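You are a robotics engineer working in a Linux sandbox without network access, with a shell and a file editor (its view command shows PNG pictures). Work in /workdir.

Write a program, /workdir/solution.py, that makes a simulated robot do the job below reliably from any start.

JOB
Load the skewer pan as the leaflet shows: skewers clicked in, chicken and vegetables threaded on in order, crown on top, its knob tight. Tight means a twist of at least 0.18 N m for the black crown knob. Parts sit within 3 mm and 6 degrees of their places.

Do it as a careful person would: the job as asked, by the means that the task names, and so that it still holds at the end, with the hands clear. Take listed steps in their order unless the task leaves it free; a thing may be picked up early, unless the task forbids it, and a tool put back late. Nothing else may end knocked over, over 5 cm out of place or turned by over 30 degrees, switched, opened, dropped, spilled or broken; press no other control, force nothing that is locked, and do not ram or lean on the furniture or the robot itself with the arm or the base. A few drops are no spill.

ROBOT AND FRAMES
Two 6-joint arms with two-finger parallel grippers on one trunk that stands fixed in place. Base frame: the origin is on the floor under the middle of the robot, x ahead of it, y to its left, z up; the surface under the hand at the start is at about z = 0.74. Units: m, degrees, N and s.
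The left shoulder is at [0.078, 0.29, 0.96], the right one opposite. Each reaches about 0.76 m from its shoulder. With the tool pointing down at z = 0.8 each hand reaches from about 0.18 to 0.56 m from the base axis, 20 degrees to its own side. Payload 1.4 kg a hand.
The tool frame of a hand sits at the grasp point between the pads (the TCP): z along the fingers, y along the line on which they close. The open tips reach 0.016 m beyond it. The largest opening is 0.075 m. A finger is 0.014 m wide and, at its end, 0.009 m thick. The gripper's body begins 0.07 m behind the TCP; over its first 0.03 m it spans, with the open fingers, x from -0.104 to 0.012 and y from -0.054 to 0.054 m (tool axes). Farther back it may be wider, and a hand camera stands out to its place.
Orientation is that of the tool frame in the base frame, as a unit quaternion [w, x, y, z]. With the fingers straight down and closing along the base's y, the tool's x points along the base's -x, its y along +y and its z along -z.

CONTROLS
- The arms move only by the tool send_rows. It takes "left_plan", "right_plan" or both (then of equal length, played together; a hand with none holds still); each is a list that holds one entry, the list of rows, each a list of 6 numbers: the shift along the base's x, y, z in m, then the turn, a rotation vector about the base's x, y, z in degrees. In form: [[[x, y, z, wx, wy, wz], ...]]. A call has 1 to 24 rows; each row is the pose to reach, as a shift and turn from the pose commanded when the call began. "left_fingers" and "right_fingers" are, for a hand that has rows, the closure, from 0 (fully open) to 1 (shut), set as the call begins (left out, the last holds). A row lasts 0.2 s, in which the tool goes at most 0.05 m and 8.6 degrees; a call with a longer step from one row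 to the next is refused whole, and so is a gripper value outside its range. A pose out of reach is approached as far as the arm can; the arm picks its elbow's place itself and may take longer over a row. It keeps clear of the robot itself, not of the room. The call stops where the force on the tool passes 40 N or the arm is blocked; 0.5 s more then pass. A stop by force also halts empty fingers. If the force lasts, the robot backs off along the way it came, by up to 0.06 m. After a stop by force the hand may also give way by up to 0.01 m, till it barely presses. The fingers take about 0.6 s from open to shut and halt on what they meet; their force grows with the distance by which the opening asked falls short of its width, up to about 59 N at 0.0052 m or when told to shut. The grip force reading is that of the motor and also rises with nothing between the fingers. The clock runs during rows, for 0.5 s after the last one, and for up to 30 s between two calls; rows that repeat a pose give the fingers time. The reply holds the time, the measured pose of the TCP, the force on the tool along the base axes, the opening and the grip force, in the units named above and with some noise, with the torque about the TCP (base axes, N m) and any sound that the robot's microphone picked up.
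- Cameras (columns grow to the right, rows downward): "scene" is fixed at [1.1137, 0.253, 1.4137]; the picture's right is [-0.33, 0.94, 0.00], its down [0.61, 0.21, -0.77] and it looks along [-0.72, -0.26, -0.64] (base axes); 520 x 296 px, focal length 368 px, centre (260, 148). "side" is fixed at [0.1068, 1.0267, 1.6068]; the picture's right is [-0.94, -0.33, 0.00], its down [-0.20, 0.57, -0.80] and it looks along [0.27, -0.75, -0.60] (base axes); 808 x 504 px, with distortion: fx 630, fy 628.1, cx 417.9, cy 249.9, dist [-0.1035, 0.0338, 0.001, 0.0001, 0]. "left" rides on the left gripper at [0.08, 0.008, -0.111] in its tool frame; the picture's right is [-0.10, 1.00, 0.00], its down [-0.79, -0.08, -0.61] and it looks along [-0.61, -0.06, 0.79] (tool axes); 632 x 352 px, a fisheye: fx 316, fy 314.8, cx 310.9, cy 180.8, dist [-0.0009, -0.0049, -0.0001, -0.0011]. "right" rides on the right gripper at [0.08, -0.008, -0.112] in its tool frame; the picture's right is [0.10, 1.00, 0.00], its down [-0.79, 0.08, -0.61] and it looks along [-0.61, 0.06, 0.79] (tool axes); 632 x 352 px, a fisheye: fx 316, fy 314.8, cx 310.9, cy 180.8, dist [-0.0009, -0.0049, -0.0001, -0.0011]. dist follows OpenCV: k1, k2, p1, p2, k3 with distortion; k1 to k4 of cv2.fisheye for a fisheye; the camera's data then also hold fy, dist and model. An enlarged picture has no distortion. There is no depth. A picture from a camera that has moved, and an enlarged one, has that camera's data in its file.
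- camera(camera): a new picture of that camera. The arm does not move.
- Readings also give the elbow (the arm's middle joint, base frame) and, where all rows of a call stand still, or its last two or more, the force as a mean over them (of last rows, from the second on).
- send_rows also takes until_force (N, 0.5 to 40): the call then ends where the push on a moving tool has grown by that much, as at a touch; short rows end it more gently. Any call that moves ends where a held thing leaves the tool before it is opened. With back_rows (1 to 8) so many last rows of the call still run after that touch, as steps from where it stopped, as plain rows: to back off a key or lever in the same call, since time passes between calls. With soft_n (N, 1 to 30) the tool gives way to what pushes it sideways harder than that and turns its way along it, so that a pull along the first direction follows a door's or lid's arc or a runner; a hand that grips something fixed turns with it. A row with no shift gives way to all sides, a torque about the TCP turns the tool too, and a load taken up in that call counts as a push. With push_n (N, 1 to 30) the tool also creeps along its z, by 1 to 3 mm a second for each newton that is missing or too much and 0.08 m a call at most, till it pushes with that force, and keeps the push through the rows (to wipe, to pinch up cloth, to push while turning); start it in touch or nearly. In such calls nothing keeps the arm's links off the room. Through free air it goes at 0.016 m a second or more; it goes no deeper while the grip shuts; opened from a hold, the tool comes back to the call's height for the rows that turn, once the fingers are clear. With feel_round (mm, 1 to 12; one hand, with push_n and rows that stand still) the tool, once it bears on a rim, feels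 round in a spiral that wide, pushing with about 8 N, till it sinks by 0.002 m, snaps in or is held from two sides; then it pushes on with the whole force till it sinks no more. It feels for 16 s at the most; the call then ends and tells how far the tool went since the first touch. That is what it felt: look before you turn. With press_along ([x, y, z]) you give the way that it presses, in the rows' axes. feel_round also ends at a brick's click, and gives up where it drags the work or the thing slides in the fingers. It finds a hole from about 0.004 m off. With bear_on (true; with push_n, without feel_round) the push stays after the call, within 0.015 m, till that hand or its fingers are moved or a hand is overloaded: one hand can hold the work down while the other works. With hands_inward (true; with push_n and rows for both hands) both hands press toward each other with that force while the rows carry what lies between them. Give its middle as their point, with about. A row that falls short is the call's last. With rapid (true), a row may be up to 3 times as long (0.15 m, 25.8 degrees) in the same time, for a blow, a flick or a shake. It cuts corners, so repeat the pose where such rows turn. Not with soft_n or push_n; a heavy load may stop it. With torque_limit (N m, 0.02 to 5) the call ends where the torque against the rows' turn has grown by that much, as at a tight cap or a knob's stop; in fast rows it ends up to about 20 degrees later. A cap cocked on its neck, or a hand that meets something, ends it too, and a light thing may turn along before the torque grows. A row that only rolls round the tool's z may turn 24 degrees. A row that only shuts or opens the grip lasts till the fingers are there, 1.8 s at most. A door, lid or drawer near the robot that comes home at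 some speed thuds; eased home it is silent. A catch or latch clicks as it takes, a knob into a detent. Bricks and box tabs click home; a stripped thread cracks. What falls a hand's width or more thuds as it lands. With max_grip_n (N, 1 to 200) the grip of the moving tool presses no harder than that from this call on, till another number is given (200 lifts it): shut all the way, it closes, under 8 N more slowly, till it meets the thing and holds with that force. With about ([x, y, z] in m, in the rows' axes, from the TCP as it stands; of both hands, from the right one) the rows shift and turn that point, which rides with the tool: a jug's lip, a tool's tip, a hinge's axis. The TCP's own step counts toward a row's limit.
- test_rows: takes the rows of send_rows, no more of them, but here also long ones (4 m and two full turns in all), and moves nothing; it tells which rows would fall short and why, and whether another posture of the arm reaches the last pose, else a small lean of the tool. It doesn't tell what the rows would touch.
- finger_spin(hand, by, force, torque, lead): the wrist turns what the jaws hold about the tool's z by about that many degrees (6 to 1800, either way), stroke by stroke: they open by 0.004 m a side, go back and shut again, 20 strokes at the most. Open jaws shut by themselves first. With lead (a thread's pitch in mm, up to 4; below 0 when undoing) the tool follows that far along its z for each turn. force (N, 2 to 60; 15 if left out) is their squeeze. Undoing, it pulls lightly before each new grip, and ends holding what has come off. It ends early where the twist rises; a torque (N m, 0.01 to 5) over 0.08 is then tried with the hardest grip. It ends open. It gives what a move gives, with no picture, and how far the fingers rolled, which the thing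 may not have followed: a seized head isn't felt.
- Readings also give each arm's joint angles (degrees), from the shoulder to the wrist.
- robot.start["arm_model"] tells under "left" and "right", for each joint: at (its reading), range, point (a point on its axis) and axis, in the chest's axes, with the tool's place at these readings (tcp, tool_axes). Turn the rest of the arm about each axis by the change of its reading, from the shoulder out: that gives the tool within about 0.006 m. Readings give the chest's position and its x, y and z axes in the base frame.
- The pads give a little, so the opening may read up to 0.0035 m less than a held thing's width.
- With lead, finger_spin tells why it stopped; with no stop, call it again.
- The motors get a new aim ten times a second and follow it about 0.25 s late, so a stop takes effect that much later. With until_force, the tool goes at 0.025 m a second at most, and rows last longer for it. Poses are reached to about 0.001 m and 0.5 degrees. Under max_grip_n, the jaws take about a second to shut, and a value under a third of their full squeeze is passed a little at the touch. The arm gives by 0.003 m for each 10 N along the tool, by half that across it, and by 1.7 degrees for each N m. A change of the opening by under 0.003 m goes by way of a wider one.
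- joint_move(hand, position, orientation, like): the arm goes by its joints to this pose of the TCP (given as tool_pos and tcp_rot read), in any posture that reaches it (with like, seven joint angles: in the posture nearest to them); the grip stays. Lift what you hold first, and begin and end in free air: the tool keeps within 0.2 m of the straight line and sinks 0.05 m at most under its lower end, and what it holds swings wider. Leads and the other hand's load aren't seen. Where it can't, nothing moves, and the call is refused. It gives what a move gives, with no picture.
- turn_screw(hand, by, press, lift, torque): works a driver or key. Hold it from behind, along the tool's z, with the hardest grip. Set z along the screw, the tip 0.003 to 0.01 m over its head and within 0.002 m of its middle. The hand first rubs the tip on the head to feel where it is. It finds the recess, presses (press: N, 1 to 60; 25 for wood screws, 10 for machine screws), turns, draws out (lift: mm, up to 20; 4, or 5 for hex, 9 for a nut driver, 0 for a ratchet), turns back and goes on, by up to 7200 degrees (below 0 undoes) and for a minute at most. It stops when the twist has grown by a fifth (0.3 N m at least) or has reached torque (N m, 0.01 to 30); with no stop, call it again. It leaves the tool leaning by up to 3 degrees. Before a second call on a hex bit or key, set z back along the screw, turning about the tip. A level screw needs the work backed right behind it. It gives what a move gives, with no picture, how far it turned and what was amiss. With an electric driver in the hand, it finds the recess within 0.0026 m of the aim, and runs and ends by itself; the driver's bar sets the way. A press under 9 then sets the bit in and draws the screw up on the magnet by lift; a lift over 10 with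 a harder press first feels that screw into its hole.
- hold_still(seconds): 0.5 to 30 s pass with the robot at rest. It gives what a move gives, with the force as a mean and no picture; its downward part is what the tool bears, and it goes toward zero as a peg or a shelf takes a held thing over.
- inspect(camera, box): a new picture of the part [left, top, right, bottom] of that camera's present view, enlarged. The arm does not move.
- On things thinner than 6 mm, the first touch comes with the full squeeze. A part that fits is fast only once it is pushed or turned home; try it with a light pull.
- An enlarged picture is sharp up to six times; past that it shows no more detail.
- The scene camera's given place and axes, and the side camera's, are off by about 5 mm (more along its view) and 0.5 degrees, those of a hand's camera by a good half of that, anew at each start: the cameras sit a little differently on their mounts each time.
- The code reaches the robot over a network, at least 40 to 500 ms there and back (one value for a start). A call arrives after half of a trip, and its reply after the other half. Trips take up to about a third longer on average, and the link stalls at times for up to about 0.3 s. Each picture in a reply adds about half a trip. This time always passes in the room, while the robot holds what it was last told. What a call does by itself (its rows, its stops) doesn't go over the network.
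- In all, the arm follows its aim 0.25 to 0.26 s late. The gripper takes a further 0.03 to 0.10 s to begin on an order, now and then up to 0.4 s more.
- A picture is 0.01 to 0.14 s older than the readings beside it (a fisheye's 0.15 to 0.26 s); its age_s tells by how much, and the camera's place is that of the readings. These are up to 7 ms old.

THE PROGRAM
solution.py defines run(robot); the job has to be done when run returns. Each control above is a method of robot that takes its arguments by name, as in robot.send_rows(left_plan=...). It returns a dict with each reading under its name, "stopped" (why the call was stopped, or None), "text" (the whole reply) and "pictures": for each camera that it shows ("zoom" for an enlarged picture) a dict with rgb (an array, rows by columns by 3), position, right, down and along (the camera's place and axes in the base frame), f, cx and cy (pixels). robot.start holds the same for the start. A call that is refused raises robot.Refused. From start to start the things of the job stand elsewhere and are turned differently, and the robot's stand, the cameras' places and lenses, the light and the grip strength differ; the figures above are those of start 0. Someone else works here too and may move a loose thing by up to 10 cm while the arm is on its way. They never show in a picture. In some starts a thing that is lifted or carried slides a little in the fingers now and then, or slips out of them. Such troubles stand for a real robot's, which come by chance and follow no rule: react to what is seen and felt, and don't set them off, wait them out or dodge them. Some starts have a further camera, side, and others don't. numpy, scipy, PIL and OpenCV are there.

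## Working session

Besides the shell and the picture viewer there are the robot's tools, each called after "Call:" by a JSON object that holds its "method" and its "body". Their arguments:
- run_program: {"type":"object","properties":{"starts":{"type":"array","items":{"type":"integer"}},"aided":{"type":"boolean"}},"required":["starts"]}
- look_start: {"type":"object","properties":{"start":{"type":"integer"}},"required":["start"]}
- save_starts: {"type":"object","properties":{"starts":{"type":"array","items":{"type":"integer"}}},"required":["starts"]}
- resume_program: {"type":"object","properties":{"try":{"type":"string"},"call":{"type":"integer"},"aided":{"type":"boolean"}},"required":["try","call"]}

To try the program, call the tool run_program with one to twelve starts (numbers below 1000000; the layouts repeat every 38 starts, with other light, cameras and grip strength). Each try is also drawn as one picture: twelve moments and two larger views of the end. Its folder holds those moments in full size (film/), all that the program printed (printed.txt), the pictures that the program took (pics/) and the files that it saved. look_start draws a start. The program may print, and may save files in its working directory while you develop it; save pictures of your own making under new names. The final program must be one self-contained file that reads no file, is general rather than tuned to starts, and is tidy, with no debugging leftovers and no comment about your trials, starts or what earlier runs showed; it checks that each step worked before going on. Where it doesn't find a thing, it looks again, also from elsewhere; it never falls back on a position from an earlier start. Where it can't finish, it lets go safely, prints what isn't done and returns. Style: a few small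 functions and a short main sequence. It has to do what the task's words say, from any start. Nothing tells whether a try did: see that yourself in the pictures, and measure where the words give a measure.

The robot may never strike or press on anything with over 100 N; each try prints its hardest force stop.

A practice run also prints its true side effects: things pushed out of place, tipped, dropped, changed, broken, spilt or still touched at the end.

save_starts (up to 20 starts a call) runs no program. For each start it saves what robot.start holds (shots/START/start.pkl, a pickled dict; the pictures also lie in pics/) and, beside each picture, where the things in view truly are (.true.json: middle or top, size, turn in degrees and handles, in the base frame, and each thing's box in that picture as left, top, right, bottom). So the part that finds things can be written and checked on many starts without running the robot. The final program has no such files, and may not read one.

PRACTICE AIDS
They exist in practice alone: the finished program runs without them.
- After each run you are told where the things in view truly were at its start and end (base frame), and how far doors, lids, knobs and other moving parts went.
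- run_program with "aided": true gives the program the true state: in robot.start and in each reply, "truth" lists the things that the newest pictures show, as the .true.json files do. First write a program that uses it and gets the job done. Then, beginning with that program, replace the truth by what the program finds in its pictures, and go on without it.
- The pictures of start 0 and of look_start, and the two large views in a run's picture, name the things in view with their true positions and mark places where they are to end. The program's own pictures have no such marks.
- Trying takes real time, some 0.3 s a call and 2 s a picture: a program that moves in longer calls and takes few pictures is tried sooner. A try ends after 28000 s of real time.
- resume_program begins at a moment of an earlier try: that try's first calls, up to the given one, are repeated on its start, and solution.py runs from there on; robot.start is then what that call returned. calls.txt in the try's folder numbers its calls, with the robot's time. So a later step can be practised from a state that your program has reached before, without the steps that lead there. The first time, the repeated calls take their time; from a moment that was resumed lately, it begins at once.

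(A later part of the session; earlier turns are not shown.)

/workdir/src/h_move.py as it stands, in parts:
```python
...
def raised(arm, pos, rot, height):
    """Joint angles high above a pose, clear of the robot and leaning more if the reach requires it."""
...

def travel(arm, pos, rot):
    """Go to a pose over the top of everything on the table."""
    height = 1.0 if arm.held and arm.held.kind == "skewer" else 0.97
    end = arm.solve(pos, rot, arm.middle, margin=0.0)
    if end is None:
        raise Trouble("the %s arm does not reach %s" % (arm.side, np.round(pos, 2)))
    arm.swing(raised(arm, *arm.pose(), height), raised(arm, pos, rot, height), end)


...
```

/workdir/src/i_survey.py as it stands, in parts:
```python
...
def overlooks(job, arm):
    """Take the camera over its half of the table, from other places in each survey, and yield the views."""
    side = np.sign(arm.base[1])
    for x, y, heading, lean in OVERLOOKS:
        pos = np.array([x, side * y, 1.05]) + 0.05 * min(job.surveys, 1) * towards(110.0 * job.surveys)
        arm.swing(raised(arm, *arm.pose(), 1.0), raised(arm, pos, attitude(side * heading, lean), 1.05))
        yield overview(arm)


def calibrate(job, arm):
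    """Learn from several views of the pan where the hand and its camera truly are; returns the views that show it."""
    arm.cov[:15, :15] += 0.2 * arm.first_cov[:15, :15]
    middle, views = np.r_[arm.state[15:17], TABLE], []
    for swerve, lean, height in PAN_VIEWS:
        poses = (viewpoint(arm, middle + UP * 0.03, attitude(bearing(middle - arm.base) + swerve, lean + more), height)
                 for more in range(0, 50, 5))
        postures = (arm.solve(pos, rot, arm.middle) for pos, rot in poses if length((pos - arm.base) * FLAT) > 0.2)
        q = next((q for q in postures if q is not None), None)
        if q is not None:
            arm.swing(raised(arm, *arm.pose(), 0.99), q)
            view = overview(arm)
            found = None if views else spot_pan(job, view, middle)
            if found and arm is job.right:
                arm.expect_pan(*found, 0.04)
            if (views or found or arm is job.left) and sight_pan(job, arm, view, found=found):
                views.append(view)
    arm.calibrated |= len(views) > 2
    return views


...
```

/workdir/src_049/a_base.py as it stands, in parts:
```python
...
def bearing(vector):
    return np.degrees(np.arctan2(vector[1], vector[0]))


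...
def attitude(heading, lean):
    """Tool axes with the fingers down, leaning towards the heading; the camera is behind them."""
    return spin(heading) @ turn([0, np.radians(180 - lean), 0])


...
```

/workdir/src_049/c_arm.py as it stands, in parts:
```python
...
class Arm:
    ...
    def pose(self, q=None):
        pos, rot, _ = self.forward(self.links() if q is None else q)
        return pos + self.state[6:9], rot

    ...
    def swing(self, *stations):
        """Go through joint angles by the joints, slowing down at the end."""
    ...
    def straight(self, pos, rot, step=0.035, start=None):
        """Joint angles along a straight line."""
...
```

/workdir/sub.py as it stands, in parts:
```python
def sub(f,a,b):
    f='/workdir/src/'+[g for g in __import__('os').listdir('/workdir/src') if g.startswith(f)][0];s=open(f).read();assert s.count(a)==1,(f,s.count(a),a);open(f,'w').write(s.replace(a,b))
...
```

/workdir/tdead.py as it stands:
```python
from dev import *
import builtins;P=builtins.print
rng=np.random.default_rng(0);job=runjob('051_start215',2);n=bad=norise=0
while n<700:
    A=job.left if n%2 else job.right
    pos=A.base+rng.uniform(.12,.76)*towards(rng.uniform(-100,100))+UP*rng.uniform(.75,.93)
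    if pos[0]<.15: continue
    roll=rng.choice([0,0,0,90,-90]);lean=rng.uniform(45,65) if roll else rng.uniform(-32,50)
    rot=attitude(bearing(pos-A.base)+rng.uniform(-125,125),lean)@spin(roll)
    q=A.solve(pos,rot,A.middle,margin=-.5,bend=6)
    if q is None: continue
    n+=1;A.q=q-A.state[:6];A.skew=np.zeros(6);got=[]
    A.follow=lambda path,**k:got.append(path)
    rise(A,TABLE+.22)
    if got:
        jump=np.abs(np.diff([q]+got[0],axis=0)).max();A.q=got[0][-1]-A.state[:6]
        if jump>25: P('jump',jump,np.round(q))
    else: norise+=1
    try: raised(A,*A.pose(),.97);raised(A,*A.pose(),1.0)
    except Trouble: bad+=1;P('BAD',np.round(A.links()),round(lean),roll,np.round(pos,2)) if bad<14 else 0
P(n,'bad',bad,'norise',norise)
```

```bash
cd /workdir; cat src/c_arm.py; diff -r src src_049
```

```text
# ---------------------------------------------------------------- arms

# The readings that belong to moving joints; for each its friction and play in degrees, and its N m per degree.
JOINTS = [0, 1, 3, 4, 5, 6]
FRICTION = np.array([0.38, 1.35, 1.05, 1.2, 1.0, 0.8])
BACKLASH = np.array([0.18, 0.08, 0.05, 0.12, 0.17, 0.2])
STIFFNESS = np.radians([80, 80, 80, 10, 10, 10])
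# A small detour that takes up the play of the joints which hardly move on the way down.
SLACK = np.array([0.5, 0, 0, 0, 1, 1])
# The widest opening, and how far beyond the TCP the pads take hold.
OPENING, PADS = 0.075, 0.008


def finger(side, gap):
    """Corners of a finger in the tool frame, with a small margin."""
    corners = np.array([[0.005, -0.001, 0.021], [-0.005, -0.001, 0.021], [0.005, 0.006, 0.021],
                        [0.012, -0.001, -0.07], [0.012, 0.03, -0.055], [-0.06, -0.001, -0.06],
                        [-0.06, 0.02, -0.06], [0.012, 0.03, -0.07]])
    return (corners + [0, gap / 2, 0]) * [1, side, 1]


def eased(path):
    """The path without its first point, with a long last step drawn out."""
    shares = [0.6, 0.9] if np.abs(path[-1] - path[-2]).max() > 2.5 else []
    return path[1:-1] + [path[-2] + share * (path[-1] - path[-2]) for share in shares] + path[-1:]


class Arm:
    """One arm, with what has been learnt about how its true pose differs from its readings.

    state: joint offsets (6), shift of the base (3), shift and turn of the camera on its mount (6), and the
    pan's x, y and turn, which is the landmark for all of these.
    """

    def __init__(self, robot, side):
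        self.robot, self.side, self.heard, self.held, self.grey = robot, side, [], None, None
        model, chest = robot.start["arm_model"][side], np.array(robot.start["chest position"])
        points = np.vstack([np.array(model["point"])[JOINTS], model["tcp"]]) + chest
        self.axes, self.shoulder, self.spans = unit(np.array(model["axis"])[JOINTS]), points[0], np.diff(points, axis=0)
        self.zero, self.limits = np.array(model["at"])[JOINTS], np.array(model["range"])[JOINTS].T
        self.zero_rot = Rotation.from_matrix(np.array(model["tool_axes"]).T).as_matrix()
        self.base = self.shoulder * FLAT
        self.note(robot.start)
        self.aim, self.way, self.skew, self.opening = self.q.copy(), np.zeros(6), np.zeros(6), OPENING
        self.friction, self.doubt, self.lag, self.calibrated = FRICTION.copy(), np.ones(6), np.zeros(6), False
        self.lens = picture = robot.start["pictures"][side]
        pos, rot, _ = self.forward(self.q)
        axes = Rotation.from_matrix(np.column_stack([picture[key] for key in ("right", "down", "along")]))
        self.mount = (np.array(picture["position"]) - pos) @ rot, rot.T @ axes.as_matrix()
        self.state = np.zeros(18)
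        self.middle = self.solve(self.base * [1, 0.7, 0] + [0.32, 0, 0.92], attitude(0, 0))
        slopes = np.eye(18)
        slopes[6:9, :6] = -self.forward(self.middle)[2][:3] * np.pi / 180
        spread = [0.7, 1.2, 1.8, 2.5, 1.8, 2.5] + [0.004] * 3 + [0.002] * 3 + [0.006] * 3 + [0] * 3
        self.cov = slopes * np.square(spread) @ slopes.T
        self.first_cov = self.cov.copy()

    def note(self, reply):
        self.reply = reply
        self.heard += re.findall("snap|pop", " ".join(re.findall("^heard.*", reply.get("text", ""), re.MULTILINE)))
        self.q = np.array(reply[self.side + "_joint angles"])[JOINTS]
        self.gap = reply[self.side + "_finger_gap"]

    def expect_pan(self, pos, rot, doubt):
        self.state[15:], self.cov[15:], self.cov[:, 15:] = [*pos[:2], bearing(rot[:, 0])], 0, 0
        self.cov[15:, 15:] = np.diag([doubt, doubt, 1 + 100 * doubt]) ** 2

    def forward(self, q):
        """Tool position, tool axes and Jacobian at joint angles q, as the readings have them."""
        frames = [np.eye(3)]
        for vector in self.axes * np.radians(q - self.zero)[:, None]:
            frames.append(frames[-1] @ turn(vector))
        frames = np.array(frames[1:])
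        levers = np.cumsum((frames @ self.spans[:, :, None])[::-1, :, 0], 0)[::-1].T
        axes = (frames @ self.axes[:, :, None])[:, :, 0].T
        speeds = axes[[1, 2, 0]] * levers[[2, 0, 1]] - axes[[2, 0, 1]] * levers[[1, 2, 0]]
        return self.shoulder + levers[:, 0], frames[-1] @ self.zero_rot, np.vstack([speeds, axes])

    def links(self):
        """Best guess of the true joint angles."""
        return self.q - BACKLASH * self.way + self.state[:6] + self.skew

    def pose(self, q=None):
        pos, rot, _ = self.forward(self.links() if q is None else q)
        return pos + self.state[6:9], rot

    def camera(self, state, q):
        pos, rot, _ = self.forward(q + state[:6])
        return pos + state[6:9] + rot @ (self.mount[0] + state[9:12]), rot @ turn(state[12:15]) @ self.mount[1]

    def solve(self, pos, rot, q=None, margin=6.0, bend=None):
        """True joint angles for a pose, or None if it is out of reach; the elbow keeps some bend."""
        q, limits = self.links() if q is None else q, self.limits + self.state[:6] + [[margin], [-margin]]
        limits[0, 2] = bend or 22 + 2 * margin
        for _ in range(16):
            at, axes, jacobian = self.forward(q)
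            error = np.concatenate([pos - self.state[6:9] - at, turn_of(rot @ axes.T)])
            if np.abs(error).max() < 5e-5:
                return q
            step = np.degrees(np.linalg.solve(jacobian.T @ jacobian + 1e-6 * np.eye(6), jacobian.T @ error))
            q, last = np.clip(q + step * min(1, 25 / np.abs(step).max()), *limits), q
            if np.abs(q - last).max() < 0.02 * min(25, np.abs(step).max()):
                break
        return None

    def send(self, aims, **options):
        """Play joint aims as rows, split up as the limits of a row and a call require."""
        rows, aims = [self.aim], list(aims)
        while aims:
            (p0, r0, _), (p1, r1, _) = self.forward(rows[-1]), self.forward(aims[0])
            if length(p1 - p0) > 0.049 or np.degrees(length(turn_of(r1 @ r0.T))) > 8.4:
                aims.insert(0, (rows[-1] + aims[0]) / 2)
            else:
                rows.append(aims.pop(0))
        for first in range(1, len(rows), 24):
            pos, rot, _ = self.forward(self.aim)
            poses = [self.forward(q) for q in rows[first:first + 24]]
            options[self.side + "_plan"] = [[[*(p - pos), *np.degrees(turn_of(r @ rot.T))] for p, r, _ in poses]]
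            options[self.side + "_fingers"] = float(np.clip(1 - self.opening / OPENING, 0, 1))
            self.note(self.robot.send_rows(**options))
            self.aim = rows[first:first + 24][-1]
            if self.reply["stopped"]:
                self.resume()
                raise Trouble("the %s arm was stopped: %s" % (self.side, self.reply["stopped"]))
            if "out of reach" in self.reply["text"]:
                self.doubt = np.full(6, 30.0)
                if length(self.forward(self.aim)[0] - self.forward(self.q)[0]) > 0.03 and "body" in self.reply["text"]:
                    self.resume()
                    raise Trouble("the %s arm is held back by the robot's body" % self.side)

    def resume(self):
        """Take up control again after a move that the robot has steered or ended by itself."""
        self.aim, self.doubt = self.q.copy(), np.full(6, 30.0)

    def lead(self, q):
        """How far each motor's aim must be ahead of its reading to keep it moving; more under a load."""
        load = 1 + np.array([0, 2.2, 0, 0, 0, 0]) * (length((self.forward(q)[0] - self.base) * FLAT) - 0.45)
        return self.friction * load * self.way

    def follow(self, path, push=0.0, free=True, **options):
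        """Pass through true joint angles, pushing down with a force; a free move teaches the friction."""
        aims, at, aim, run = [], self.links(), self.aim, np.zeros(6)
        self.lag = self.lag * (not free)
        for q in path:
            moves = ((q - at) * self.way > 0.02) | (np.abs(q - at) > 0.12)
            way = np.where(moves, np.sign(q - at), self.way)
            run = run * (way == self.way) + np.abs(q - at) * moves
            self.way, at = way, np.where(moves, q, at)
            wanted = at - self.state[:6] - self.skew + BACKLASH * way + self.lead(q) + self.lag
            aim = np.where(moves | (not free), wanted, aim)
            aims.append(aim - push * self.forward(q)[2][2] / STIFFNESS)
        before = self.q
        self.send(aims + aims[-1:], **options)
        if free:
            moved = (run > 0.5) & (np.abs(self.q - before) > 0.3) | (self.doubt > 5) & (run > 3)
            if np.abs((self.aim - self.q - self.lead(self.q)) * moved).max() > 2:
                trace_arm(self, "LATE %s" % ((self.aim - self.q - self.lead(self.q)) * moved))
                self.send([self.aim] * 4)
            miss = (self.aim - self.q - self.lead(self.q)) * moved
            gain = self.doubt / (self.doubt + 2)
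            self.aim = self.aim - gain * miss
            self.friction += 0.12 * np.clip(miss * (1 - gain), -0.4, 0.4) * self.way
            self.doubt = self.doubt * (1 - gain * moved) + 0.06

    def swing(self, *stations):
        """Go through joint angles by the joints, slowing down at the end."""
        path = [self.links()]
        for q in stations:
            count = int(np.abs(q - path[-1]).max() / 6.5) + 1
            path += list(np.linspace(path[-1], q, count + 1)[1:])
        self.skew = np.zeros(6)
        self.follow(eased(path))

    def straight(self, pos, rot, step=0.035, start=None):
        """Joint angles along a straight line."""
        q = self.links() if start is None else start
        p0, r0, _ = self.forward(q)
        p0, swing, path = p0 + self.state[6:9], turn_of(rot @ r0.T), []
        count = int(max(length(pos - p0) / step, np.degrees(length(swing)) / 6.5)) + 1
        for share in np.arange(1, count + 1) / count:
            q = self.solve(p0 + (pos - p0) * share, turn(swing * share) @ r0, q, margin=0.0)
            if q is None:
                raise Trouble("the %s arm does not reach %s" % (self.side, np.round(pos, 2)))
            path.append(q)
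        return path

    def go(self, pos, rot, step=0.035, **options):
        self.follow(eased([self.links()] + self.straight(pos, rot, step)), **options)

    def lower(self, pos, rot):
        """Come down on a pose, each time in the same way, and learn by how much the joints then fall short."""
        *path, top = self.straight(pos + way_out(rot) * 0.02, rot)
        path += [top - SLACK, top] + self.straight(pos, rot, 0.0042, top)
        self.follow(path, free=False)
        self.lag = np.clip(self.lag + 0.6 * (path[-1] - self.links()), -1, 1)

    def grip(self, opening, **options):
        self.opening = opening
        self.send([self.aim], **options)

    def view(self, picture):
        view = View(picture, *self.camera(self.state, self.links() - self.state[:6]))
        pos, rot = self.pose()
        body = np.array([[x, y, z] for x in (-0.06, 0.014) for y in (-0.055, 0.055) for z in (-0.064, -0.1)])
        for corners in finger(1, self.gap), finger(-1, self.gap), body:
            view.hide(corners @ rot.T + pos)
        for height in BEAM[1:]:
            if view.pos[2] > height:
                view.clear *= view.point(np.indices(view.clear.shape[::-1]).T, height)[..., 0] > BEAM[0] + 0.027
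        return view

    def box(self, point, radius):
        """The part of the camera's picture that shows what lies within radius of a point."""
        whole = self.view(self.lens)
        size = np.array(whole.rgb.shape[1::-1])
        half = np.clip(radius * whole.f[0] / length(point - whole.pos), 50, size[1] / 2)
        middle = np.clip(whole.pixels(point), half, size - half)
        return [int(value) for value in (*(middle - half), *(middle + half))]

    def look(self, point=None, radius=0.03):
        """A new picture; given a point, an enlarged one of what lies within radius of it."""
        if point is None:
            return self.view(self.robot.camera(camera=self.side)["pictures"][self.side])
        return self.view(self.robot.inspect(camera=self.side, box=self.box(point, radius))["pictures"]["zoom"])
diff -r src/g_plan.py src_049/g_plan.py
12c12
< SLIDING = [(0, (0, -10, -20, -25, -30)), (90, (55, 50, 60, 45, 65)), (-90, (55, 50, 60, 45, 65))]
---
> SLIDING = [(0, (0, -10, -20, -25, -30)), (90, (45, 50, 55, 60, 65)), (-90, (45, 50, 55, 60, 65))]
61,65d60
<     def has_failed(self, part, rot):
<         """Whether a hand has failed at this part in about this attitude."""
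<         return any(length((pos - part.pos) * FLAT) < 0.025 and np.trace(axes.T @ rot) > 2.85
<                    for pos, axes in self.botched)
< 
156c151
<         rooms += [0.002] * job.has_failed(part, rot)
---
>         rooms += [0.002 for axes in botched if np.trace(axes.T @ rot) > 2.85]
162a158
>     botched = [rot for pos, rot in job.botched if length((pos - part.pos) * FLAT) < 0.025]
202,203c198
<         rooms = [clearance(job, *pose, 0.0, columns) for pose in poses[1:]]
<         return poses, min(rooms) * (0.5 if job.has_failed(part, rot) else 1)
---
>         return poses, min(clearance(job, *pose, 0.0, columns) for pose in poses[1:])
diff -r src/h_move.py src_049/h_move.py
229,232c229
<     """Leave the work, as far towards that height as the arm reaches; places on the way may be out of reach."""
<     def posture(lift):
<         return arm.solve(pos + way_out(rot) * lift, rot, margin=0.0, bend=min(arm.links()[2] - 3, 38))
< 
---
>     """Leave the work, as far towards that height as the arm reaches."""
235,237c232,233
<         if posture(lift) is not None:
<             path = [posture(step) for step in np.linspace(0, lift, int(lift / 0.025) + 2)[1:]]
<             return arm.follow(eased([arm.links()] + [q for q in path if q is not None]))
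---
>         if arm.solve(pos + way_out(rot) * lift, rot, margin=0.0, bend=min(arm.links()[2] - 3, 38)) is not None:
>             return arm.go(pos + way_out(rot) * lift, rot, step=0.025)
284d279
<     job.botched.append((part.pos, leg(level)[0][0][1]))
298d292
<     job.botched.pop()
```

```bash
cd /workdir; python - <<'E'
from sub import *
sub('h_','''def travel(arm, pos, rot):
''','''def overhead(arm, height):
    """Joint angles high above the hand's present place; with a joint at its end, the hand is set straight."""
    pos, rot = arm.pose()
    try:
        return raised(arm, pos, rot, height)
    except Trouble:
        return raised(arm, pos, attitude(bearing(pos - arm.base), 0), height)


def travel(arm, pos, rot):
''')
sub('h_','arm.swing(raised(arm, *arm.pose(), height), raised','arm.swing(overhead(arm, height), raised')
sub('i_','arm.swing(raised(arm, *arm.pose(), 1.0), raised','arm.swing(overhead(arm, 1.0), raised')
sub('i_','arm.swing(raised(arm, *arm.pose(), 0.99), q)','arm.swing(overhead(arm, 0.99), q)')
E
sed -i 's/raised(A,\*A.pose(),.97);raised(A,\*A.pose(),1.0)/overhead(A,.97);overhead(A,1.0)/' tdead.py; ./mk.sh; time python tdead.py; cat src/j_steps.py
```

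```text
700 bad 0 norise 6


# ---------------------------------------------------------------- the steps of the leaflet

# The twist in N m at which the knob is left: the 0.18 asked for, and a margin for the friction in the reading.
TIGHT = 0.34


def tow(job, shift, twist):
    """Draw the pan by its post, or turn it by its rim, and find it again."""
    _, rot, leg = towing(job, shift, twist)
    clutch(job, rot, leg)
    arm, middle = job.right, job.pan()[0]
    trace_arm(arm, "wanted %s %.1f" % ((job.pan()[0] + shift) * 1000, arm.state[17] + twist))
    pos = arm.pose()[0]
    for share in 0.34, 0.67, 1:
        goal, axes = swung(middle + share * shift, pos + share * shift, rot, share * twist)
        arm.go(goal, axes, step=0.01, free=False)
    arm.go(goal + (goal - arm.pose()[0]) * FLAT, axes, step=0.01, free=False)
    trace_arm(arm, "drag", goal, axes)
    let_go(arm)
    arm.expect_pan(middle + shift, spin(twist) @ job.pan()[1], 0.01)
    rise(arm, TABLE + 0.2)
    find_pan(job)
    trace_arm(arm, "found %s %.1f" % (job.pan()[0] * 1000, arm.state[17]))


def next_tow(job):
    """The next move that lets the right arm reach the sockets better, once small parts are out of its way; or None."""
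    for _ in range(6):
        for shift, twist, blockers in pan_moves(job):
            track = pan_track(job, shift, twist) + [0, 0, 0, 0.01]
            if towing(job.without(*blockers), shift, twist)[0] > 0.003:
                if not blockers:
                    return shift, twist
                if shift_part(job, blockers, lambda part: free_spots(job, part, part.pos, track)):
                    break
        else:
            break
    return None


def make_room(job):
    """Move away the parts near the pan that could not be taken well once it is loaded."""
    loaded, pos = copy(job), job.pan()[0]
    loaded.stacks = [len(LAYERS)] * 3
    for part in job.loose("knob", *FOOD):
        if length((part.pos - pos) * FLAT) < 0.2 and best_take(loaded, part)[0] < 0.005:
            shift_part(job, [part], lambda part: free_spots(job, part, part.pos, np.array([[*pos, 0.15]])))


def route(job, part, seat, leg):
    """The rating and the attitude of the best way for the right hand to take a part and bring it to the seat."""
    arm, first = job.right, taking(job, job.right, part)

    def both(rot):
        twist = job.right.state[17] - bearing(part.rot[:, 0])
        swerve = bearing(-rot[:, 0]) + twist - bearing(seat - arm.base)
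        (poses, room), (more, space) = first(rot), leg(spin(twist - 120 * round(swerve / 120)) @ rot)
        return poses + more, min(room, space)

    stages = [(part.pos, both)] if part.kind == "crown" else [(part.pos, first), (seat, leg)]
    return plan(arm, *stages, leans=(WORKING_LEANS if part.kind in FOOD else LEANS) if part.tilt() < 9 else [])


def handovers(job, part, seat, leg, least):
    """The free spots from which the right hand could bring the part to the seat with more than the least rating."""
    rated = [(route(job.without(part), Part(part.kind, spot), seat, leg)[0], spot)
             for spot in free_spots(job, part, HANDOVER)]
    return [spot for rating, spot in sorted(rated, key=lambda option: -round(option[0], 3)) if rating > least]


def fetch(job, kind, seat, top, without=None):
    """Get a part of this kind into the right hand; returns the attitude in which to bring it to the seat.

    A part that lies out of reach, tilted or awkwardly is first moved to a better spot.
    """
    arm = job.right
    for count in range(8):
        leg = putting(job, Part(kind, seat), seat, top, without)
        if arm.held:
            rot = best_heading(arm, seat, 0, lambda rot: leg(upright(job, arm, rot)))[1]
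            if rot is not None:
                trace_plan("deliver", [upright(job, arm, rot)])
                return upright(job, arm, rot)
            if kind == "skewer":
                raise Trouble("the skewer cannot be brought to its socket")
            put_aside(job, arm)
        routes = [(*route(job, part, seat, leg), part) for part in job.loose(kind)]
        rating, rot, part = max(routes, key=lambda option: option[0], default=(0, None, None))
        awkward = kind != "skewer" and (rot is None or count == 0 and rating < 0.6 * plan(arm, (seat, leg))[0])
        if awkward and shift_part(job, job.loose(kind), lambda part: handovers(job, part, seat, leg, 1.4 * rating)):
            continue
        if rot is not None:
            trace_plan(kind + " %.1f" % (rating * 1000), [rot])
            take(job, arm, part, rot)
        elif not any(uncover(job, part) for part in job.loose(kind)):
            break
    raise Trouble("no %s is found within reach" % kind)


def latch(job, index, pos, rot):
    """Press a skewer down, harder and harder, until it snaps in; tells whether it has."""
    for force in 3, 6, 10, 14:
        if not job.clicked(index):
            press(job.right, pos, rot, force)
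    return job.clicked(index)


def click_in(job, index):
    """Bring a skewer to its socket, unless one stands in it, and click it in."""
    arm, seat = job.right, lambda: job.socket(index)
    if job.stacks[index] < 0:
        rot = fetch(job, "skewer", seat(), TABLE + 0.175)
        job.attend(index)
        slip_on(job, seat, rot, SPIGOT, 0.006, 0.0013, lambda rot: latch(job, index, *holding(arm, seat(), rot)))
        job.stacks[index] = 0
    else:
        job.attend(index)
        leg = clutching(job, seat() + UP * (SKEWER - 0.024))
        clutch(job, rot := plan(arm, (seat(), leg))[1], leg)
        latch(job, index, arm.pose()[0], rot)
    let_go(arm)
    rise(arm, TABLE + 0.185)
    if not job.clicked(index):
        raise Trouble("the skewer is not latched")


def thread(job, index):
    """Put the next piece on a skewer and take it down as far as there is room for the hand."""
    if not any(job.stacks) and not job.right.held:
        make_room(job)
    arm, seat = job.right, lambda: job.next_seat(index)
    kind, entry = LAYERS[job.stacks[index]][index], SKEWER - COLLAR - PIECE * job.stacks[index]
    rot = fetch(job, kind, seat() + UP * (entry - 0.04), TABLE + 0.195, index)
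    job.attend(index)
    rot = slip_on(job, seat, rot, entry, 0.005, 0.0015)
    columns, height, gap = job.columns(index), entry - 0.02, arm.gap + 0.022
    while height > 0.006 and clearance(job, *holding(arm, seat() + UP * (height - 0.003), rot), gap, columns) > 0.003:
        height -= 0.003
    trace_arm(arm, "drop %.3f" % height)
    arm.go(*holding(arm, seat() + UP * height, rot), step=0.012, free=False)
    let_go(arm)
    seated = piece_seated(job, index)
    rise(arm, TABLE + 0.185)
    if not seated and not any(piece_seated(job, index) for _ in visit(job, seat())):
        raise Trouble("the %s is not seen in its place" % kind)
    job.stacks[index] += 1


def put_crown(job):
    def settle(rot):
        press(arm, *holding(arm, seat(), rot), 2)
        check(job, arm)
        trace_hold(arm, seat())
        return offset(arm, seat())[2] < 0.003

    arm, seat = job.right, lambda: job.pan()[0] + UP * SHOULDER
    rot = fetch(job, "crown", seat(), TABLE + 0.205)
    slip_on(job, seat, rot, STUD_TOP - SHOULDER, 0.008, 0.0012, settle)
    job.mounted.append("crown")
    let_go(arm)
    rise(arm, TABLE + 0.2)


def arc(arm, axis, pos, rot, first, last):
    """Joint angles that swing a pose about the vertical through a point; None if they are out of reach."""
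    path = [arm.middle]
    for angle in np.linspace(first, last, int(abs(last - first) / 7) + 2):
        path.append(arm.solve(*swung(axis, pos, rot, angle), path[-1], margin=2.0, bend=31))
        if path[-1] is None:
            return None
    return path[1:]


def start_knob(job):
    """Set the knob on the stud and turn it until its thread holds against a light pull."""
    def catch(rot):
        pos = holding(arm, seat() + UP * THREAD, rot)[0]
        press(arm, pos, rot, 2)
        trace_hold(arm, seat())
        path = next(filter(None, (arc(arm, seat(), pos, rot, 0, -angle) for angle in (60, 45, 30))), [arm.links()])
        arm.follow(path, push=2.0, free=False)
        trace_hold(arm, seat())
        return stuck(arm)

    arm, seat = job.right, lambda: job.pan()[0] + UP * (SHOULDER + HUB)
    rot = fetch(job, "knob", seat(), TABLE + 0.21)
    slip_on(job, seat, spin(30) @ rot, STUD_TOP - SHOULDER - HUB, 0.0, 0.0012, catch)
    job.mounted.append("knob")
    let_go(arm)
    rise(arm, TABLE + 0.21)


def knob_height(job, view):
    """How far the knob on the stud is above the crown; None if it is not seen there."""
    seat = job.pan()[0] + UP * (SHOULDER + HUB)
    spread = [0.0002, 0.0002, 0.004, 0.1, 0.1, 8]
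    fits = [locate(view, knob_shape, seat + UP * 0.003, spin(angle), spread) for angle in (0, 20, 40)]
    pos, _, support = best_fit(fits)
    trace("knob", view, knob_shape, pos, _, support)
    return max(pos[2] - seat[2], 0) if support > 0.35 else None


def turn_knob(arm, path):
    """Turn the knob along a path, in shorter steps once it resists, and let go; tells whether it is tight."""
    twist = 0.0
    while path and twist < TIGHT:
        count = 3 if twist < TIGHT / 3 else 1
        arm.follow(path[:count], push=1.0, free=False)
        path, axis = path[count:], arm.pose()[1][:, 2]
        twist = (-axis @ arm.reply[arm.side + "_torque"] - arm.friction[5] * STIFFNESS[5]) / -axis[2]
        trace_twist(twist)
    trace_arm(arm, "stroke %s" % trace_twist(None))
    let_go(arm)
    return twist >= TIGHT


def tighten(job):
    """Turn the knob down, stroke by stroke, until it sits on the crown and is tight."""
    def stroke(first, last, height):
        seat = job.pan()[0] + UP * (SHOULDER + HUB + height)
        return arc(arm, seat, grasp_point(Part("knob", seat), rot), rot, first, last)

    arm, height, tight = job.right, THREAD, False
    heading = bearing(job.pan()[0] - arm.base)
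    for half, lean in product((90, 60, 30), range(0, 55, 5)):
        rot = attitude(heading, lean)
        if stroke(half, -half, 0.03) and stroke(half, -half, 0):
            break
    else:
        raise Trouble("the knob is out of reach")
    trace_plan("tighten %d" % half, [rot])
    arm.opening = 0.05
    travel(arm, *arm.pose(stroke(half, half, 0.03)[0]))
    for _ in range(1500 // half):
        view = arm.look(job.pan()[0] + UP * 0.16, 0.08)
        if not sight_pan(job, arm, view, 0.002):
            raise Trouble("the pan is not where it was")
        height = height if (seen := knob_height(job, view)) is None else seen
        trace_arm(arm, "knob height %.1f pan %.1f" % (height * 1000, arm.state[17]))
        if tight and height < 0.0025:
            job.mounted.append("tight")
            return rise(arm, TABLE + 0.22)
        arm.go(*arm.pose(stroke(half, half, height)[0]), step=0.012, free=False)
        arm.grip(0, max_grip_n=SQUEEZE["knob"])
        if not grips(arm, Part("knob", ORIGIN)):
            job.mounted = ["crown"] if seen is None else job.mounted
            raise Trouble("the fingers have missed the knob")
        tight = turn_knob(arm, stroke(half, -half, height)[1:])
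        arm.follow(stroke(bearing(-arm.pose()[1][:, 0] @ spin(heading)), half, height), free=False)
    raise Trouble("the knob does not get tight")


# ---------------------------------------------------------------- main sequence

def steps_left(job):
    """The steps that are still to do, in the leaflet's order: a name, a function and its further arguments.

    Of the three sockets the farthest comes first, so that the hand need not reach past the others.
    """
    order = sorted(range(3), key=lambda index: (job.stacks[index], -length(job.socket(index) - job.right.base)))
    steps = [("skewer %d" % (index + 1), click_in, index) for index in order if not (job.clicked(index) or job.mounted)]
    steps += [("%s on skewer %d" % (kinds[index], index + 1), thread, index) for layer, kinds in enumerate(LAYERS)
              for index in order if job.stacks[index] <= layer]
    return steps + [step for step in (("crown", put_crown), ("knob", start_knob), ("tight", tighten))
                    if step[0] not in job.mounted]


def withdraw(job):
    """Take the hands up, open unless they carry something; a knob that its thread holds is left on the stud."""
    arm = job.right
    if arm.held and arm.held.kind == "knob" and length(offset(arm, job.pan()[0] + UP * STUD_TOP)) < 0.01 and stuck(arm):
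        job.mounted.append("knob")
        let_go(arm)
    for arm in job.left, job.right:
        if not (arm.held and grips(arm, arm.held)) and arm.opening == 0:
            let_go(arm)
        rise(arm, TABLE + 0.22)


def take_stock(job):
    withdraw(job)
    survey(job)
    if not job.right.held and not job.mounted:
        for move in islice(iter(lambda: next_tow(job), None), 3):
            tow(job, *move)
        make_room(job)


def free_hands(job):
    for arm in job.left, job.right:
        if arm.held:
            put_aside(job, arm)


def park_hands(job):
    for arm in job.left, job.right:
        park(arm)


def work(job):
    """See how things stand and go on from there to the end."""
    take_stock(job)
    while steps_left(job):
        _, step, *arguments = steps_left(job)[0]
        trace_step(job, _)
        step(job, *arguments)
        job.current = None


def attempt(action, job):
    """Tells whether an action went through, and prints why if it did not."""
    try:
        action(job)
    except Exception as trouble:
        trace_trouble(trouble)
        print("Setback:", trouble)
        return False
    return True


def run(robot):
    robot = trace_robot(robot)
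    job, setbacks = Job(robot), Counter()
    while steps_left(job) and setbacks[len(steps_left(job))] < 6 and not attempt(work, job):
        setbacks[len(steps_left(job))] += 1
        job.surveys += 1
    for action in withdraw, free_hands, park_hands:
        attempt(action, job)
    undone = ", ".join(name for name, *_ in steps_left(job))
    print("Not done: " + undone if undone else "The pan is loaded.")
real	0m16.644s
user	0m16.789s
sys	0m0.064s
```

Call:
{"method": "run_program", "body": {"starts": [215,177], "aided": true}}

```text
start 215: the program ran to its end; ended at 2950 s after 1225 calls; force stops 0; side effects: none; picture: runs/052_start215/film.png
truly, at the start (base frame, m): skewer pan middle [0.63, -0.162, 0.821], turned -87.0 degrees; squash round middle [0.388, 0.042, 0.751], turned 77.0 degrees; chicken chunk middle [0.459, 0.362, 0.761], turned 139.0 degrees; courgette round middle [0.591, 0.316, 0.761], turned -132.0 degrees; carrot round middle [0.553, 0.199, 0.761], turned 123.0 degrees; courgette round middle [0.578, 0.017, 0.751], turned -90.0 degrees; chicken chunk middle [0.709, 0.378, 0.751], turned 94.0 degrees; courgette round middle [0.76, 0.3, 0.751], turned 172.0 degrees; squash round middle [0.466, 0.085, 0.761], turned -103.0 degrees; carrot round middle [0.698, 0.06, 0.751], turned -26.0 degrees; chicken chunk middle [0.504, 0.291, 0.761], turned -7.0 degrees; carrot round middle [0.371, 0.292, 0.751], turned -127.0 degrees; squash round middle [0.621, 0.174, 0.761], turned 16.0 degrees; three-armed crown middle [0.448, -0.291, 0.749], turned 85.0 degrees; steel skewer middle [0.42, -0.055, 0.823], turned -97.0 degrees; steel skewer middle [0.415, -0.1, 0.823], turned -97.0 degrees
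truly, at the end (base frame, m): skewer pan middle [0.555, -0.173, 0.821], turned -98.0 degrees; squash round middle [0.388, 0.042, 0.751], turned 77.0 degrees; chicken chunk middle [0.522, -0.188, 0.806], turned 67.0 degrees; courgette round middle [0.521, -0.188, 0.784], turned 169.0 degrees; carrot round middle [0.555, 0.202, 0.761], turned 122.0 degrees; courgette round middle [0.537, -0.083, 0.806], turned -99.0 degrees; chicken chunk middle [0.709, 0.378, 0.751], turned 94.0 degrees; courgette round middle [0.76, 0.3, 0.751], turned 172.0 degrees; squash round middle [0.621, -0.149, 0.784], turned -143.0 degrees; carrot round middle [0.698, 0.06, 0.751], turned -26.0 degrees; chicken chunk middle [0.537, -0.082, 0.784], turned -80.0 degrees; carrot round middle [0.621, -0.149, 0.806], turned -125.0 degrees; squash round middle [0.623, 0.177, 0.761], turned 15.0 degrees; three-armed crown middle [0.448, -0.291, 0.749], turned 85.0 degrees; steel skewer middle [0.522, -0.189, 0.823], turned -141.0 degrees; steel skewer middle [0.537, -0.082, 0.823], turned -156.0 degrees

start 177: the program ran to its end; ended at 1948 s after 942 calls; force stops 0; side effects: none; picture: runs/052_start177/film.png
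truly, at the start (base frame, m): skewer pan middle [0.63, -0.162, 0.821], turned -87.0 degrees; squash round middle [0.388, 0.042, 0.751], turned 77.0 degrees; chicken chunk middle [0.459, 0.362, 0.761], turned 139.0 degrees; courgette round middle [0.591, 0.316, 0.761], turned -132.0 degrees; carrot round middle [0.553, 0.199, 0.761], turned 123.0 degrees; courgette round middle [0.578, 0.016, 0.751], turned -90.0 degrees; chicken chunk middle [0.71, 0.378, 0.751], turned 94.0 degrees; courgette round middle [0.76, 0.3, 0.751], turned 172.0 degrees; squash round middle [0.466, 0.085, 0.761], turned -103.0 degrees; carrot round middle [0.698, 0.06, 0.751], turned -26.0 degrees; chicken chunk middle [0.504, 0.291, 0.761], turned -7.0 degrees; carrot round middle [0.371, 0.292, 0.751], turned -127.0 degrees; squash round middle [0.621, 0.174, 0.761], turned 16.0 degrees; three-armed crown middle [0.448, -0.291, 0.749], turned 85.0 degrees; steel skewer middle [0.42, -0.055, 0.823], turned -97.0 degrees; steel skewer middle [0.415, -0.1, 0.823], turned -97.0 degrees
truly, at the end (base frame, m): skewer pan middle [0.547, -0.174, 0.821], turned -98.0 degrees; squash round middle [0.528, -0.084, 0.828], turned 16.0 degrees; chicken chunk middle [0.514, -0.19, 0.806], turned 64.0 degrees; courgette round middle [0.513, -0.19, 0.784], turned 173.0 degrees; carrot round middle [0.513, -0.19, 0.828], turned 83.0 degrees; courgette round middle [0.528, -0.084, 0.806], turned -141.0 degrees; chicken chunk middle [0.613, -0.149, 0.85], turned 31.0 degrees; courgette round middle [0.613, -0.149, 0.828], turned 110.0 degrees; squash round middle [0.613, -0.149, 0.784], turned -149.0 degrees; carrot round middle [0.615, 0.051, 0.751], turned -23.0 degrees; chicken chunk middle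 [0.528, -0.084, 0.784], turned -98.0 degrees; carrot round middle [0.613, -0.15, 0.806], turned 173.0 degrees; squash round middle [0.628, 0.178, 0.761], turned 18.0 degrees; three-armed crown middle [0.448, -0.291, 0.749], turned 85.0 degrees; steel skewer middle [0.514, -0.19, 0.823], turned -141.0 degrees; steel skewer middle [0.528, -0.084, 0.823], turned -157.0 degrees
```

```bash
cd /workdir; uptime; ps aux --sort=-%cpu | head -5; for s in 215 177; do echo == $s; cat runs/052_start$s/printed.txt | cut -c1-160 | tail -30; done
```

```text
 05:05:52 up 12:47,  0 users,  load average: 0.37, 0.31, 0.34
USER       PID %CPU %MEM    VSZ   RSS TTY      STAT START   TIME COMMAND
root         1  1.1  0.3  69572 14512 ?        S<Ll Dec21   8:29 /process_api --firecracker-init --addr 0.0.0.0:2024 --max-ws-buffer-size 32768 --block-local-connections --log-vsock-port 5002 --control-vsock-port 5001 --listen-vsock-port 2024 --tcp-readiness-only --auth-required
root      9212  0.2  0.0      0     0 ?        I    04:16   0:08 [kdamond.0]
root        40  0.0  0.0      0     0 ?        SN   Dec21   0:21 [khugepaged]
== 215
== 177
```

```bash
cd /workdir; cat lg.sh ctx.sh; for s in 215 177; do echo == $s; grep -n -i -E "trouble|step|plan slide|plan pass" runs/052_start$s/log.txt | cut -c1-170 | tail -60; done
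```

```text
#!/bin/bash
# lg.sh run pattern
for d in /workdir/runs/$1_start*; do echo "== $(basename $d)"; grep -E "${2:-TROUB|SOUND|Not done|loaded|While}" $d/log.txt | cut -c1-${3:-170}; done
#!/bin/bash
# ctx.sh run_start nth-trouble before [width]: log lines before the nth trouble, without search noise
f=/workdir/runs/$1/log.txt
n=$(grep -n "TROUB" $f | sed -n ${2}p | cut -d: -f1)
head -n $n $f | grep -vE "peaks|tint|REACH|out of reach" | tail -n ${3:-20} | cut -c1-${4:-160}
== 215
129:plan pass right [(20, 0)]
158:STEP skewer 2 284.4
185:STEP skewer 3 343.2
207:STEP skewer 1 385.9
235:STEP squash on skewer 2 433.1
273:STEP chicken on skewer 3 491.6
274:plan pass left [(10, 0)]
325:STEP courgette on skewer 1 601.3
326:plan pass left [(20, 0)]
375:STEP carrot on skewer 2 711.2
376:plan pass left [(10, 0)]
406:TROUBLE the fingers do not get round the carrot
502:STEP carrot on skewer 2 877.1
522:TROUBLE the fingers do not get round the carrot
655:plan pass left [(45, -75)]
667:TROUBLE the left arm does not reach [0.6 0.0 0.7]
766:STEP carrot on skewer 2 1323.7
824:STEP courgette on skewer 3 1434.7
825:plan pass left [(40, -75)]
833:TROUBLE the courgette is not where it was
947:plan pass right [(35, 60)]
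959:TROUBLE the courgette is not where it was
1050:plan pass right [(35, 30)]
1066:STEP courgette on skewer 3 1908.1
1097:STEP chicken on skewer 1 1954.7
1098:plan pass left [(10, 15)]
1149:STEP courgette on skewer 2 2060.6
1150:plan slide left [-49.5 -49.5   0.0] [(55, 15)]
1161:TROUBLE the courgette is not where it was
1239:STEP courgette on skewer 2 2189.5
1240:plan slide left [-34.6 -20.0   0.0] [(55, 0)]
1243:TROUBLE the courgette is not where it was
1315:STEP courgette on skewer 2 2352.3
1316:plan slide left [-49.5 -49.5   0.0] [(50, -30)]
1319:TROUBLE the courgette is not where it was
1406:STEP courgette on skewer 2 2534.8
1407:plan slide left [-43.3 -25.0   0.0] [(55, -15)]
1410:TROUBLE the courgette is not where it was
1489:STEP courgette on skewer 2 2690.7
1490:plan slide left [-34.6 -20.0   0.0] [(55, 0)]
1493:TROUBLE the courgette is not where it was
1566:STEP courgette on skewer 2 2860.3
1567:plan slide left [-77.9 -45.0   0.0] [(50, 0)]
1578:TROUBLE the courgette is not where it was
== 177
143:plan pass right [(25, 0)]
172:STEP skewer 2 245.0
197:STEP skewer 3 291.6
221:STEP skewer 1 331.9
243:STEP squash on skewer 2 366.2
284:STEP chicken on skewer 3 420.7
285:plan pass left [(10, 0)]
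333:STEP courgette on skewer 1 516.3
334:plan pass left [(25, 0)]
390:STEP carrot on skewer 2 624.3
391:plan pass left [(10, 0)]
441:STEP courgette on skewer 3 724.4
482:STEP chicken on skewer 1 774.6
483:plan pass left [(10, 15)]
538:STEP courgette on skewer 2 874.6
539:plan slide left [-90.0   0.0   0.0] [(60, 15)]
551:plan pass left [(45, 0)]
606:STEP squash on skewer 3 1010.9
652:STEP carrot on skewer 1 1065.3
653:plan pass left [(20, -15)]
712:STEP chicken on skewer 2 1167.3
713:plan slide left [-43.3 -25.0   0.0] [(55, 0)]
724:plan pass left [(45, -15)]
781:STEP carrot on skewer 3 1304.1
782:plan slide left [-96.6 -25.9   0.0] [(55, -15)]
793:TROUBLE the carrot is not where it was
843:STEP carrot on skewer 3 1417.4
844:plan slide left [-60.0   0.0   0.0] [(55, -15)]
855:plan pass left [(45, -30)]
868:TROUBLE the fingers do not get round the carrot
929:STEP carrot on skewer 3 1580.1
930:plan pass left [(45, 0)]
946:TROUBLE the fingers do not get round the carrot
1004:STEP carrot on skewer 3 1723.7
1005:plan pass left [(45, -60)]
1016:TROUBLE the left arm does not reach [0.6 0.1 0.8]
1020:TROUBLE the left arm was stopped: stopped in row 24 (left hand): the arm was blocked; the commanded pose is now the measured one
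1069:STEP carrot on skewer 3 1864.6
1070:plan pass right [(45, 30)]
1086:TROUBLE the fingers do not get round the carrot
```

```bash
cd /workdir; cp final_049.py solution.py; sed -n 1149,1162p runs/052_start215/log.txt | cut -c1-200; echo ...; sed -n 1239,1244p runs/052_start215/log.txt | cut -c1-200; echo ...; sed -n 1315,1320p runs/052_start215/log.txt | cut -c1-200; echo; echo == 177; sed -n 781,794p runs/052_start177/log.txt | cut -c1-200; sed -n 843,869p runs/052_start177/log.txt | cut -c1-200; ls -d runs/*_start{25,63,101,139,177,215} 2>/dev/null; for d in $(ls -d runs/*_start{25,63,101,139,177,215} 2>/dev/null); do echo $d $(grep -h -E "Not done|loaded" $d/log.txt $d/printed.txt 2>/dev/null| cut -c1-100); grep -h "plan slide" $d/log.txt | cut -c1-80; done
```

```text
STEP courgette on skewer 2 2060.6
plan slide left [-49.5 -49.5   0.0] [(55, 15)]
  [684] courgette 0.37 [747.4 281.3 743.0] [ 0.9 11.6 -0.1]
  [685] face 0.39 [747.9 280.9 743.0] [ 1.0 11.8 -0.1]
  slide t 2086.6 err [-2.3  0.0  8.7] [0.2 1.0 0.2] F [-15.0, -0.6, 4.6] gap 0.0 []
  [686] courgette 0.40 [746.2 280.3 739.0] [ 1.2 11.5 -0.1]
  [687] face 0.32 [747.3 278.7 738.4] [ 3.9 12.6  0.2]
  slide t 2089.0 err [-2.5  2.0 -0.4] [0.0 1.0 0.4] F [-2.0, -1.3, 3.4] gap 0.0 []
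  pressed t 2090.5 err [-12.0   2.1 -31.8] [0.5 3.9 0.1] F [-11.4, -0.6, 3.9] gap 0.0 []
  slid t 2094.1 err [-10.8   4.1 -26.2] [0.9 4.0 0.0] F [11.3, 0.3, -5.5] gap 0.0 []
  [688] courgette 0.21 [718.9 236.5 746.3] [ 1.4 11.8 -0.1]
  [689] face 0.15 [718.4 236.0 745.3] [ 2.9 10.4  0.1]
TROUBLE the courgette is not where it was
Setback: the courgette is not where it was
...
STEP courgette on skewer 2 2189.5
plan slide left [-34.6 -20.0   0.0] [(55, 0)]
  [737] courgette 0.09 [731.4 276.6 744.5] [-1.0 10.5  0.1]
  [738] face 0.05 [731.8 276.9 744.7] [-1.2 11.1  0.1]
TROUBLE the courgette is not where it was
Setback: the courgette is not where it was
...
STEP courgette on skewer 2 2352.3
plan slide left [-49.5 -49.5   0.0] [(50, -30)]
  [778] courgette 0.10 [742.7 274.7 743.3] [ 0.2 10.9  0.1]
  [779] face 0.04 [743.1 275.0 743.3] [-0.6 11.8  0.0]
TROUBLE the courgette is not where it was
Setback: the courgette is not where it was

== 177
STEP carrot on skewer 3 1304.1
plan slide left [-96.6 -25.9   0.0] [(55, -15)]
  [464] carrot 0.89 [699.4  62.4 741.1] [ 3.7 -2.9  0.0]
  [465] face 0.93 [699.7  61.9 740.3] [-0.3  0.7 -0.0]
  slide t 1328.8 err [0.5 0.5 8.8] [0.6 0.3 0.7] F [-15.7, 3.0, 5.0] gap 0.0 []
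  [466] carrot 0.79 [701.0  61.5 737.5] [ 0.3 -0.4  0.0]
  [467] face 0.88 [701.5  61.3 737.7] [-0.6  1.0 -0.0]
  slide t 1330.7 err [-0.5  0.8  4.0] [0.5 0.2 0.7] F [-15.2, 3.6, 4.9] gap 0.0 []
  pressed t 1332.2 err [ 4.9 -1.7  3.3] [-0.3 -2.1  0.4] F [-15.3, 3.1, 8.4] gap 0.0 []
  slid t 1336.8 err [ -4.4   5.1 -16.7] [1.3 1.3 0.7] F [8.9, -2.7, -4.3] gap 0.0 []
  [468] carrot 0.39 [628.2  37.2 743.5] [-0.5  1.4  0.0]
  [469] face 0.26 [628.4  37.6 743.6] [-1.3  2.5 -0.0]
TROUBLE the carrot is not where it was
Setback: the carrot is not where it was
STEP carrot on skewer 3 1417.4
plan slide left [-60.0   0.0   0.0] [(55, -15)]
  [497] carrot 0.84 [671.8  52.0 746.4] [-0.3 -0.5  0.0]
  [498] face 0.93 [671.6  51.5 746.2] [0.7 0.1 0.0]
  slide t 1470.9 err [-1.5  2.3  7.3] [0.4 0.6 0.2] F [-14.0, 6.7, 3.7] gap 0.0 []
  [499] carrot 0.90 [672.3  51.0 743.4] [0.9 0.2 0.0]
  [500] face 1.01 [672.2  50.6 743.6] [ 1.3 -0.0  0.0]
  slide t 1472.7 err [-0.1  1.6  6.6] [0.2 0.2 0.2] F [-12.7, 8.0, 3.9] gap 0.0 []
  pressed t 1474.3 err [ 2.1  0.1 -2.0] [-0.3 -0.8  0.0] F [-12.0, 8.4, 8.3] gap 0.0 []
  slid t 1477.5 err [ 3.5  3.7 -3.1] [-0.4 -1.0  0.6] F [10.1, -4.6, -4.3] gap 0.0 []
  [501] carrot 0.91 [624.2  50.1 742.6] [ 0.4 -0.6  0.0]
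  [502] face 0.95 [624.1  50.1 742.9] [-0.3 -1.1  0.0]
plan pass left [(45, -30)]
  [503] carrot 0.91 [623.8  54.3 739.8] [-2.8 -3.7  0.0]
  [504] face 0.96 [623.5  54.3 739.9] [-0.5 -0.8  0.0]
  grasp t 1493.1 err [-37.6   8.6  70.1] [0.3 0.2 0.3] F [1.4, -1.6, 3.4] gap 0.0579 []
  [505] carrot 0.89 [624.2  54.0 738.9] [-0.4 -0.5  0.0]
  [506] face 0.89 [623.9  54.2 738.9] [-0.2 -0.4  0.0]
  grasp t 1497.8 err [-0.3  1.6 11.6] [0.3 0.1 0.3] F [1.5, 0.4, 3.4] gap 0.0579 []
  [507] carrot 0.87 [624.6  54.3 739.4] [-0.3 -0.4  0.0]
  [508] face 0.86 [624.4  54.5 739.4] [-0.1 -0.6  0.0]
  grasp t 1500.0 err [ 7.6 -2.6 10.7] [-0.8 -2.3  0.3] F [1.6, 0.2, 4.2] gap 0.0579 []
  [509] carrot 0.85 [625.1  54.3 739.3] [-0.2 -0.4  0.0]
  [510] face 0.87 [625.0  54.3 739.2] [-0.3 -0.4  0.0]
  grasp t 1502.3 err [ 9.2 -3.8 10.4] [-0.9 -2.4  0.0] F [-14.0, 6.0, 3.9] gap 0.0579 []
TROUBLE the fingers do not get round the carrot
Setback: the fingers do not get round the carrot
runs/040_start25
runs/044_start139
runs/045_start139
runs/046_start177
runs/051_start215
runs/052_start177
runs/052_start215
runs/040_start25 Not done: courgette on skewer 2, carrot on skewer 1, squash on skewer 3, chicken on skewer 2, squash
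runs/044_start139 Not done: courgette on skewer 2, squash on skewer 3, carrot on skewer 1, chicken on skewer 2, carrot
runs/045_start139
plan slide left [-35.4  35.4   0.0] [(50, -30)]
plan slide left [-86.9 -23.3   0.0] [(55, -15)]
runs/046_start177 The pan is loaded.
plan slide left [-90.0   0.0   0.0] [(60, 15)]
plan slide left [-43.3 -25.0   0.0] [(45, 0)]
plan slide left [-96.6 -25.9   0.0] [(50, -30)]
plan slide left [-40.0   0.0   0.0] [(45, -30)]
runs/051_start215 Not done: carrot on skewer 3, squash on skewer 1, crown, knob, tight
plan slide left [-90.0   0.0   0.0] [(55, 15)]
plan slide left [-58.0 -15.5   0.0] [(45, 15)]
plan slide left [-86.9 -23.3   0.0] [(45, -45)]
runs/052_start177 Not done: carrot on skewer 3, squash on skewer 1, crown, knob, tight
plan slide left [-90.0   0.0   0.0] [(60, 15)]
plan slide left [-43.3 -25.0   0.0] [(55, 0)]
plan slide left [-96.6 -25.9   0.0] [(55, -15)]
plan slide left [-60.0   0.0   0.0] [(55, -15)]
runs/052_start215 Not done: courgette on skewer 2, squash on skewer 3, carrot on skewer 1, chicken on skewer 2, carrot
plan slide left [-49.5 -49.5   0.0] [(55, 15)]
plan slide left [-34.6 -20.0   0.0] [(55, 0)]
plan slide left [-49.5 -49.5   0.0] [(50, -30)]
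plan slide left [-43.3 -25.0   0.0] [(55, -15)]
plan slide left [-34.6 -20.0   0.0] [(55, 0)]
plan slide left [-77.9 -45.0   0.0] [(50, 0)]
```

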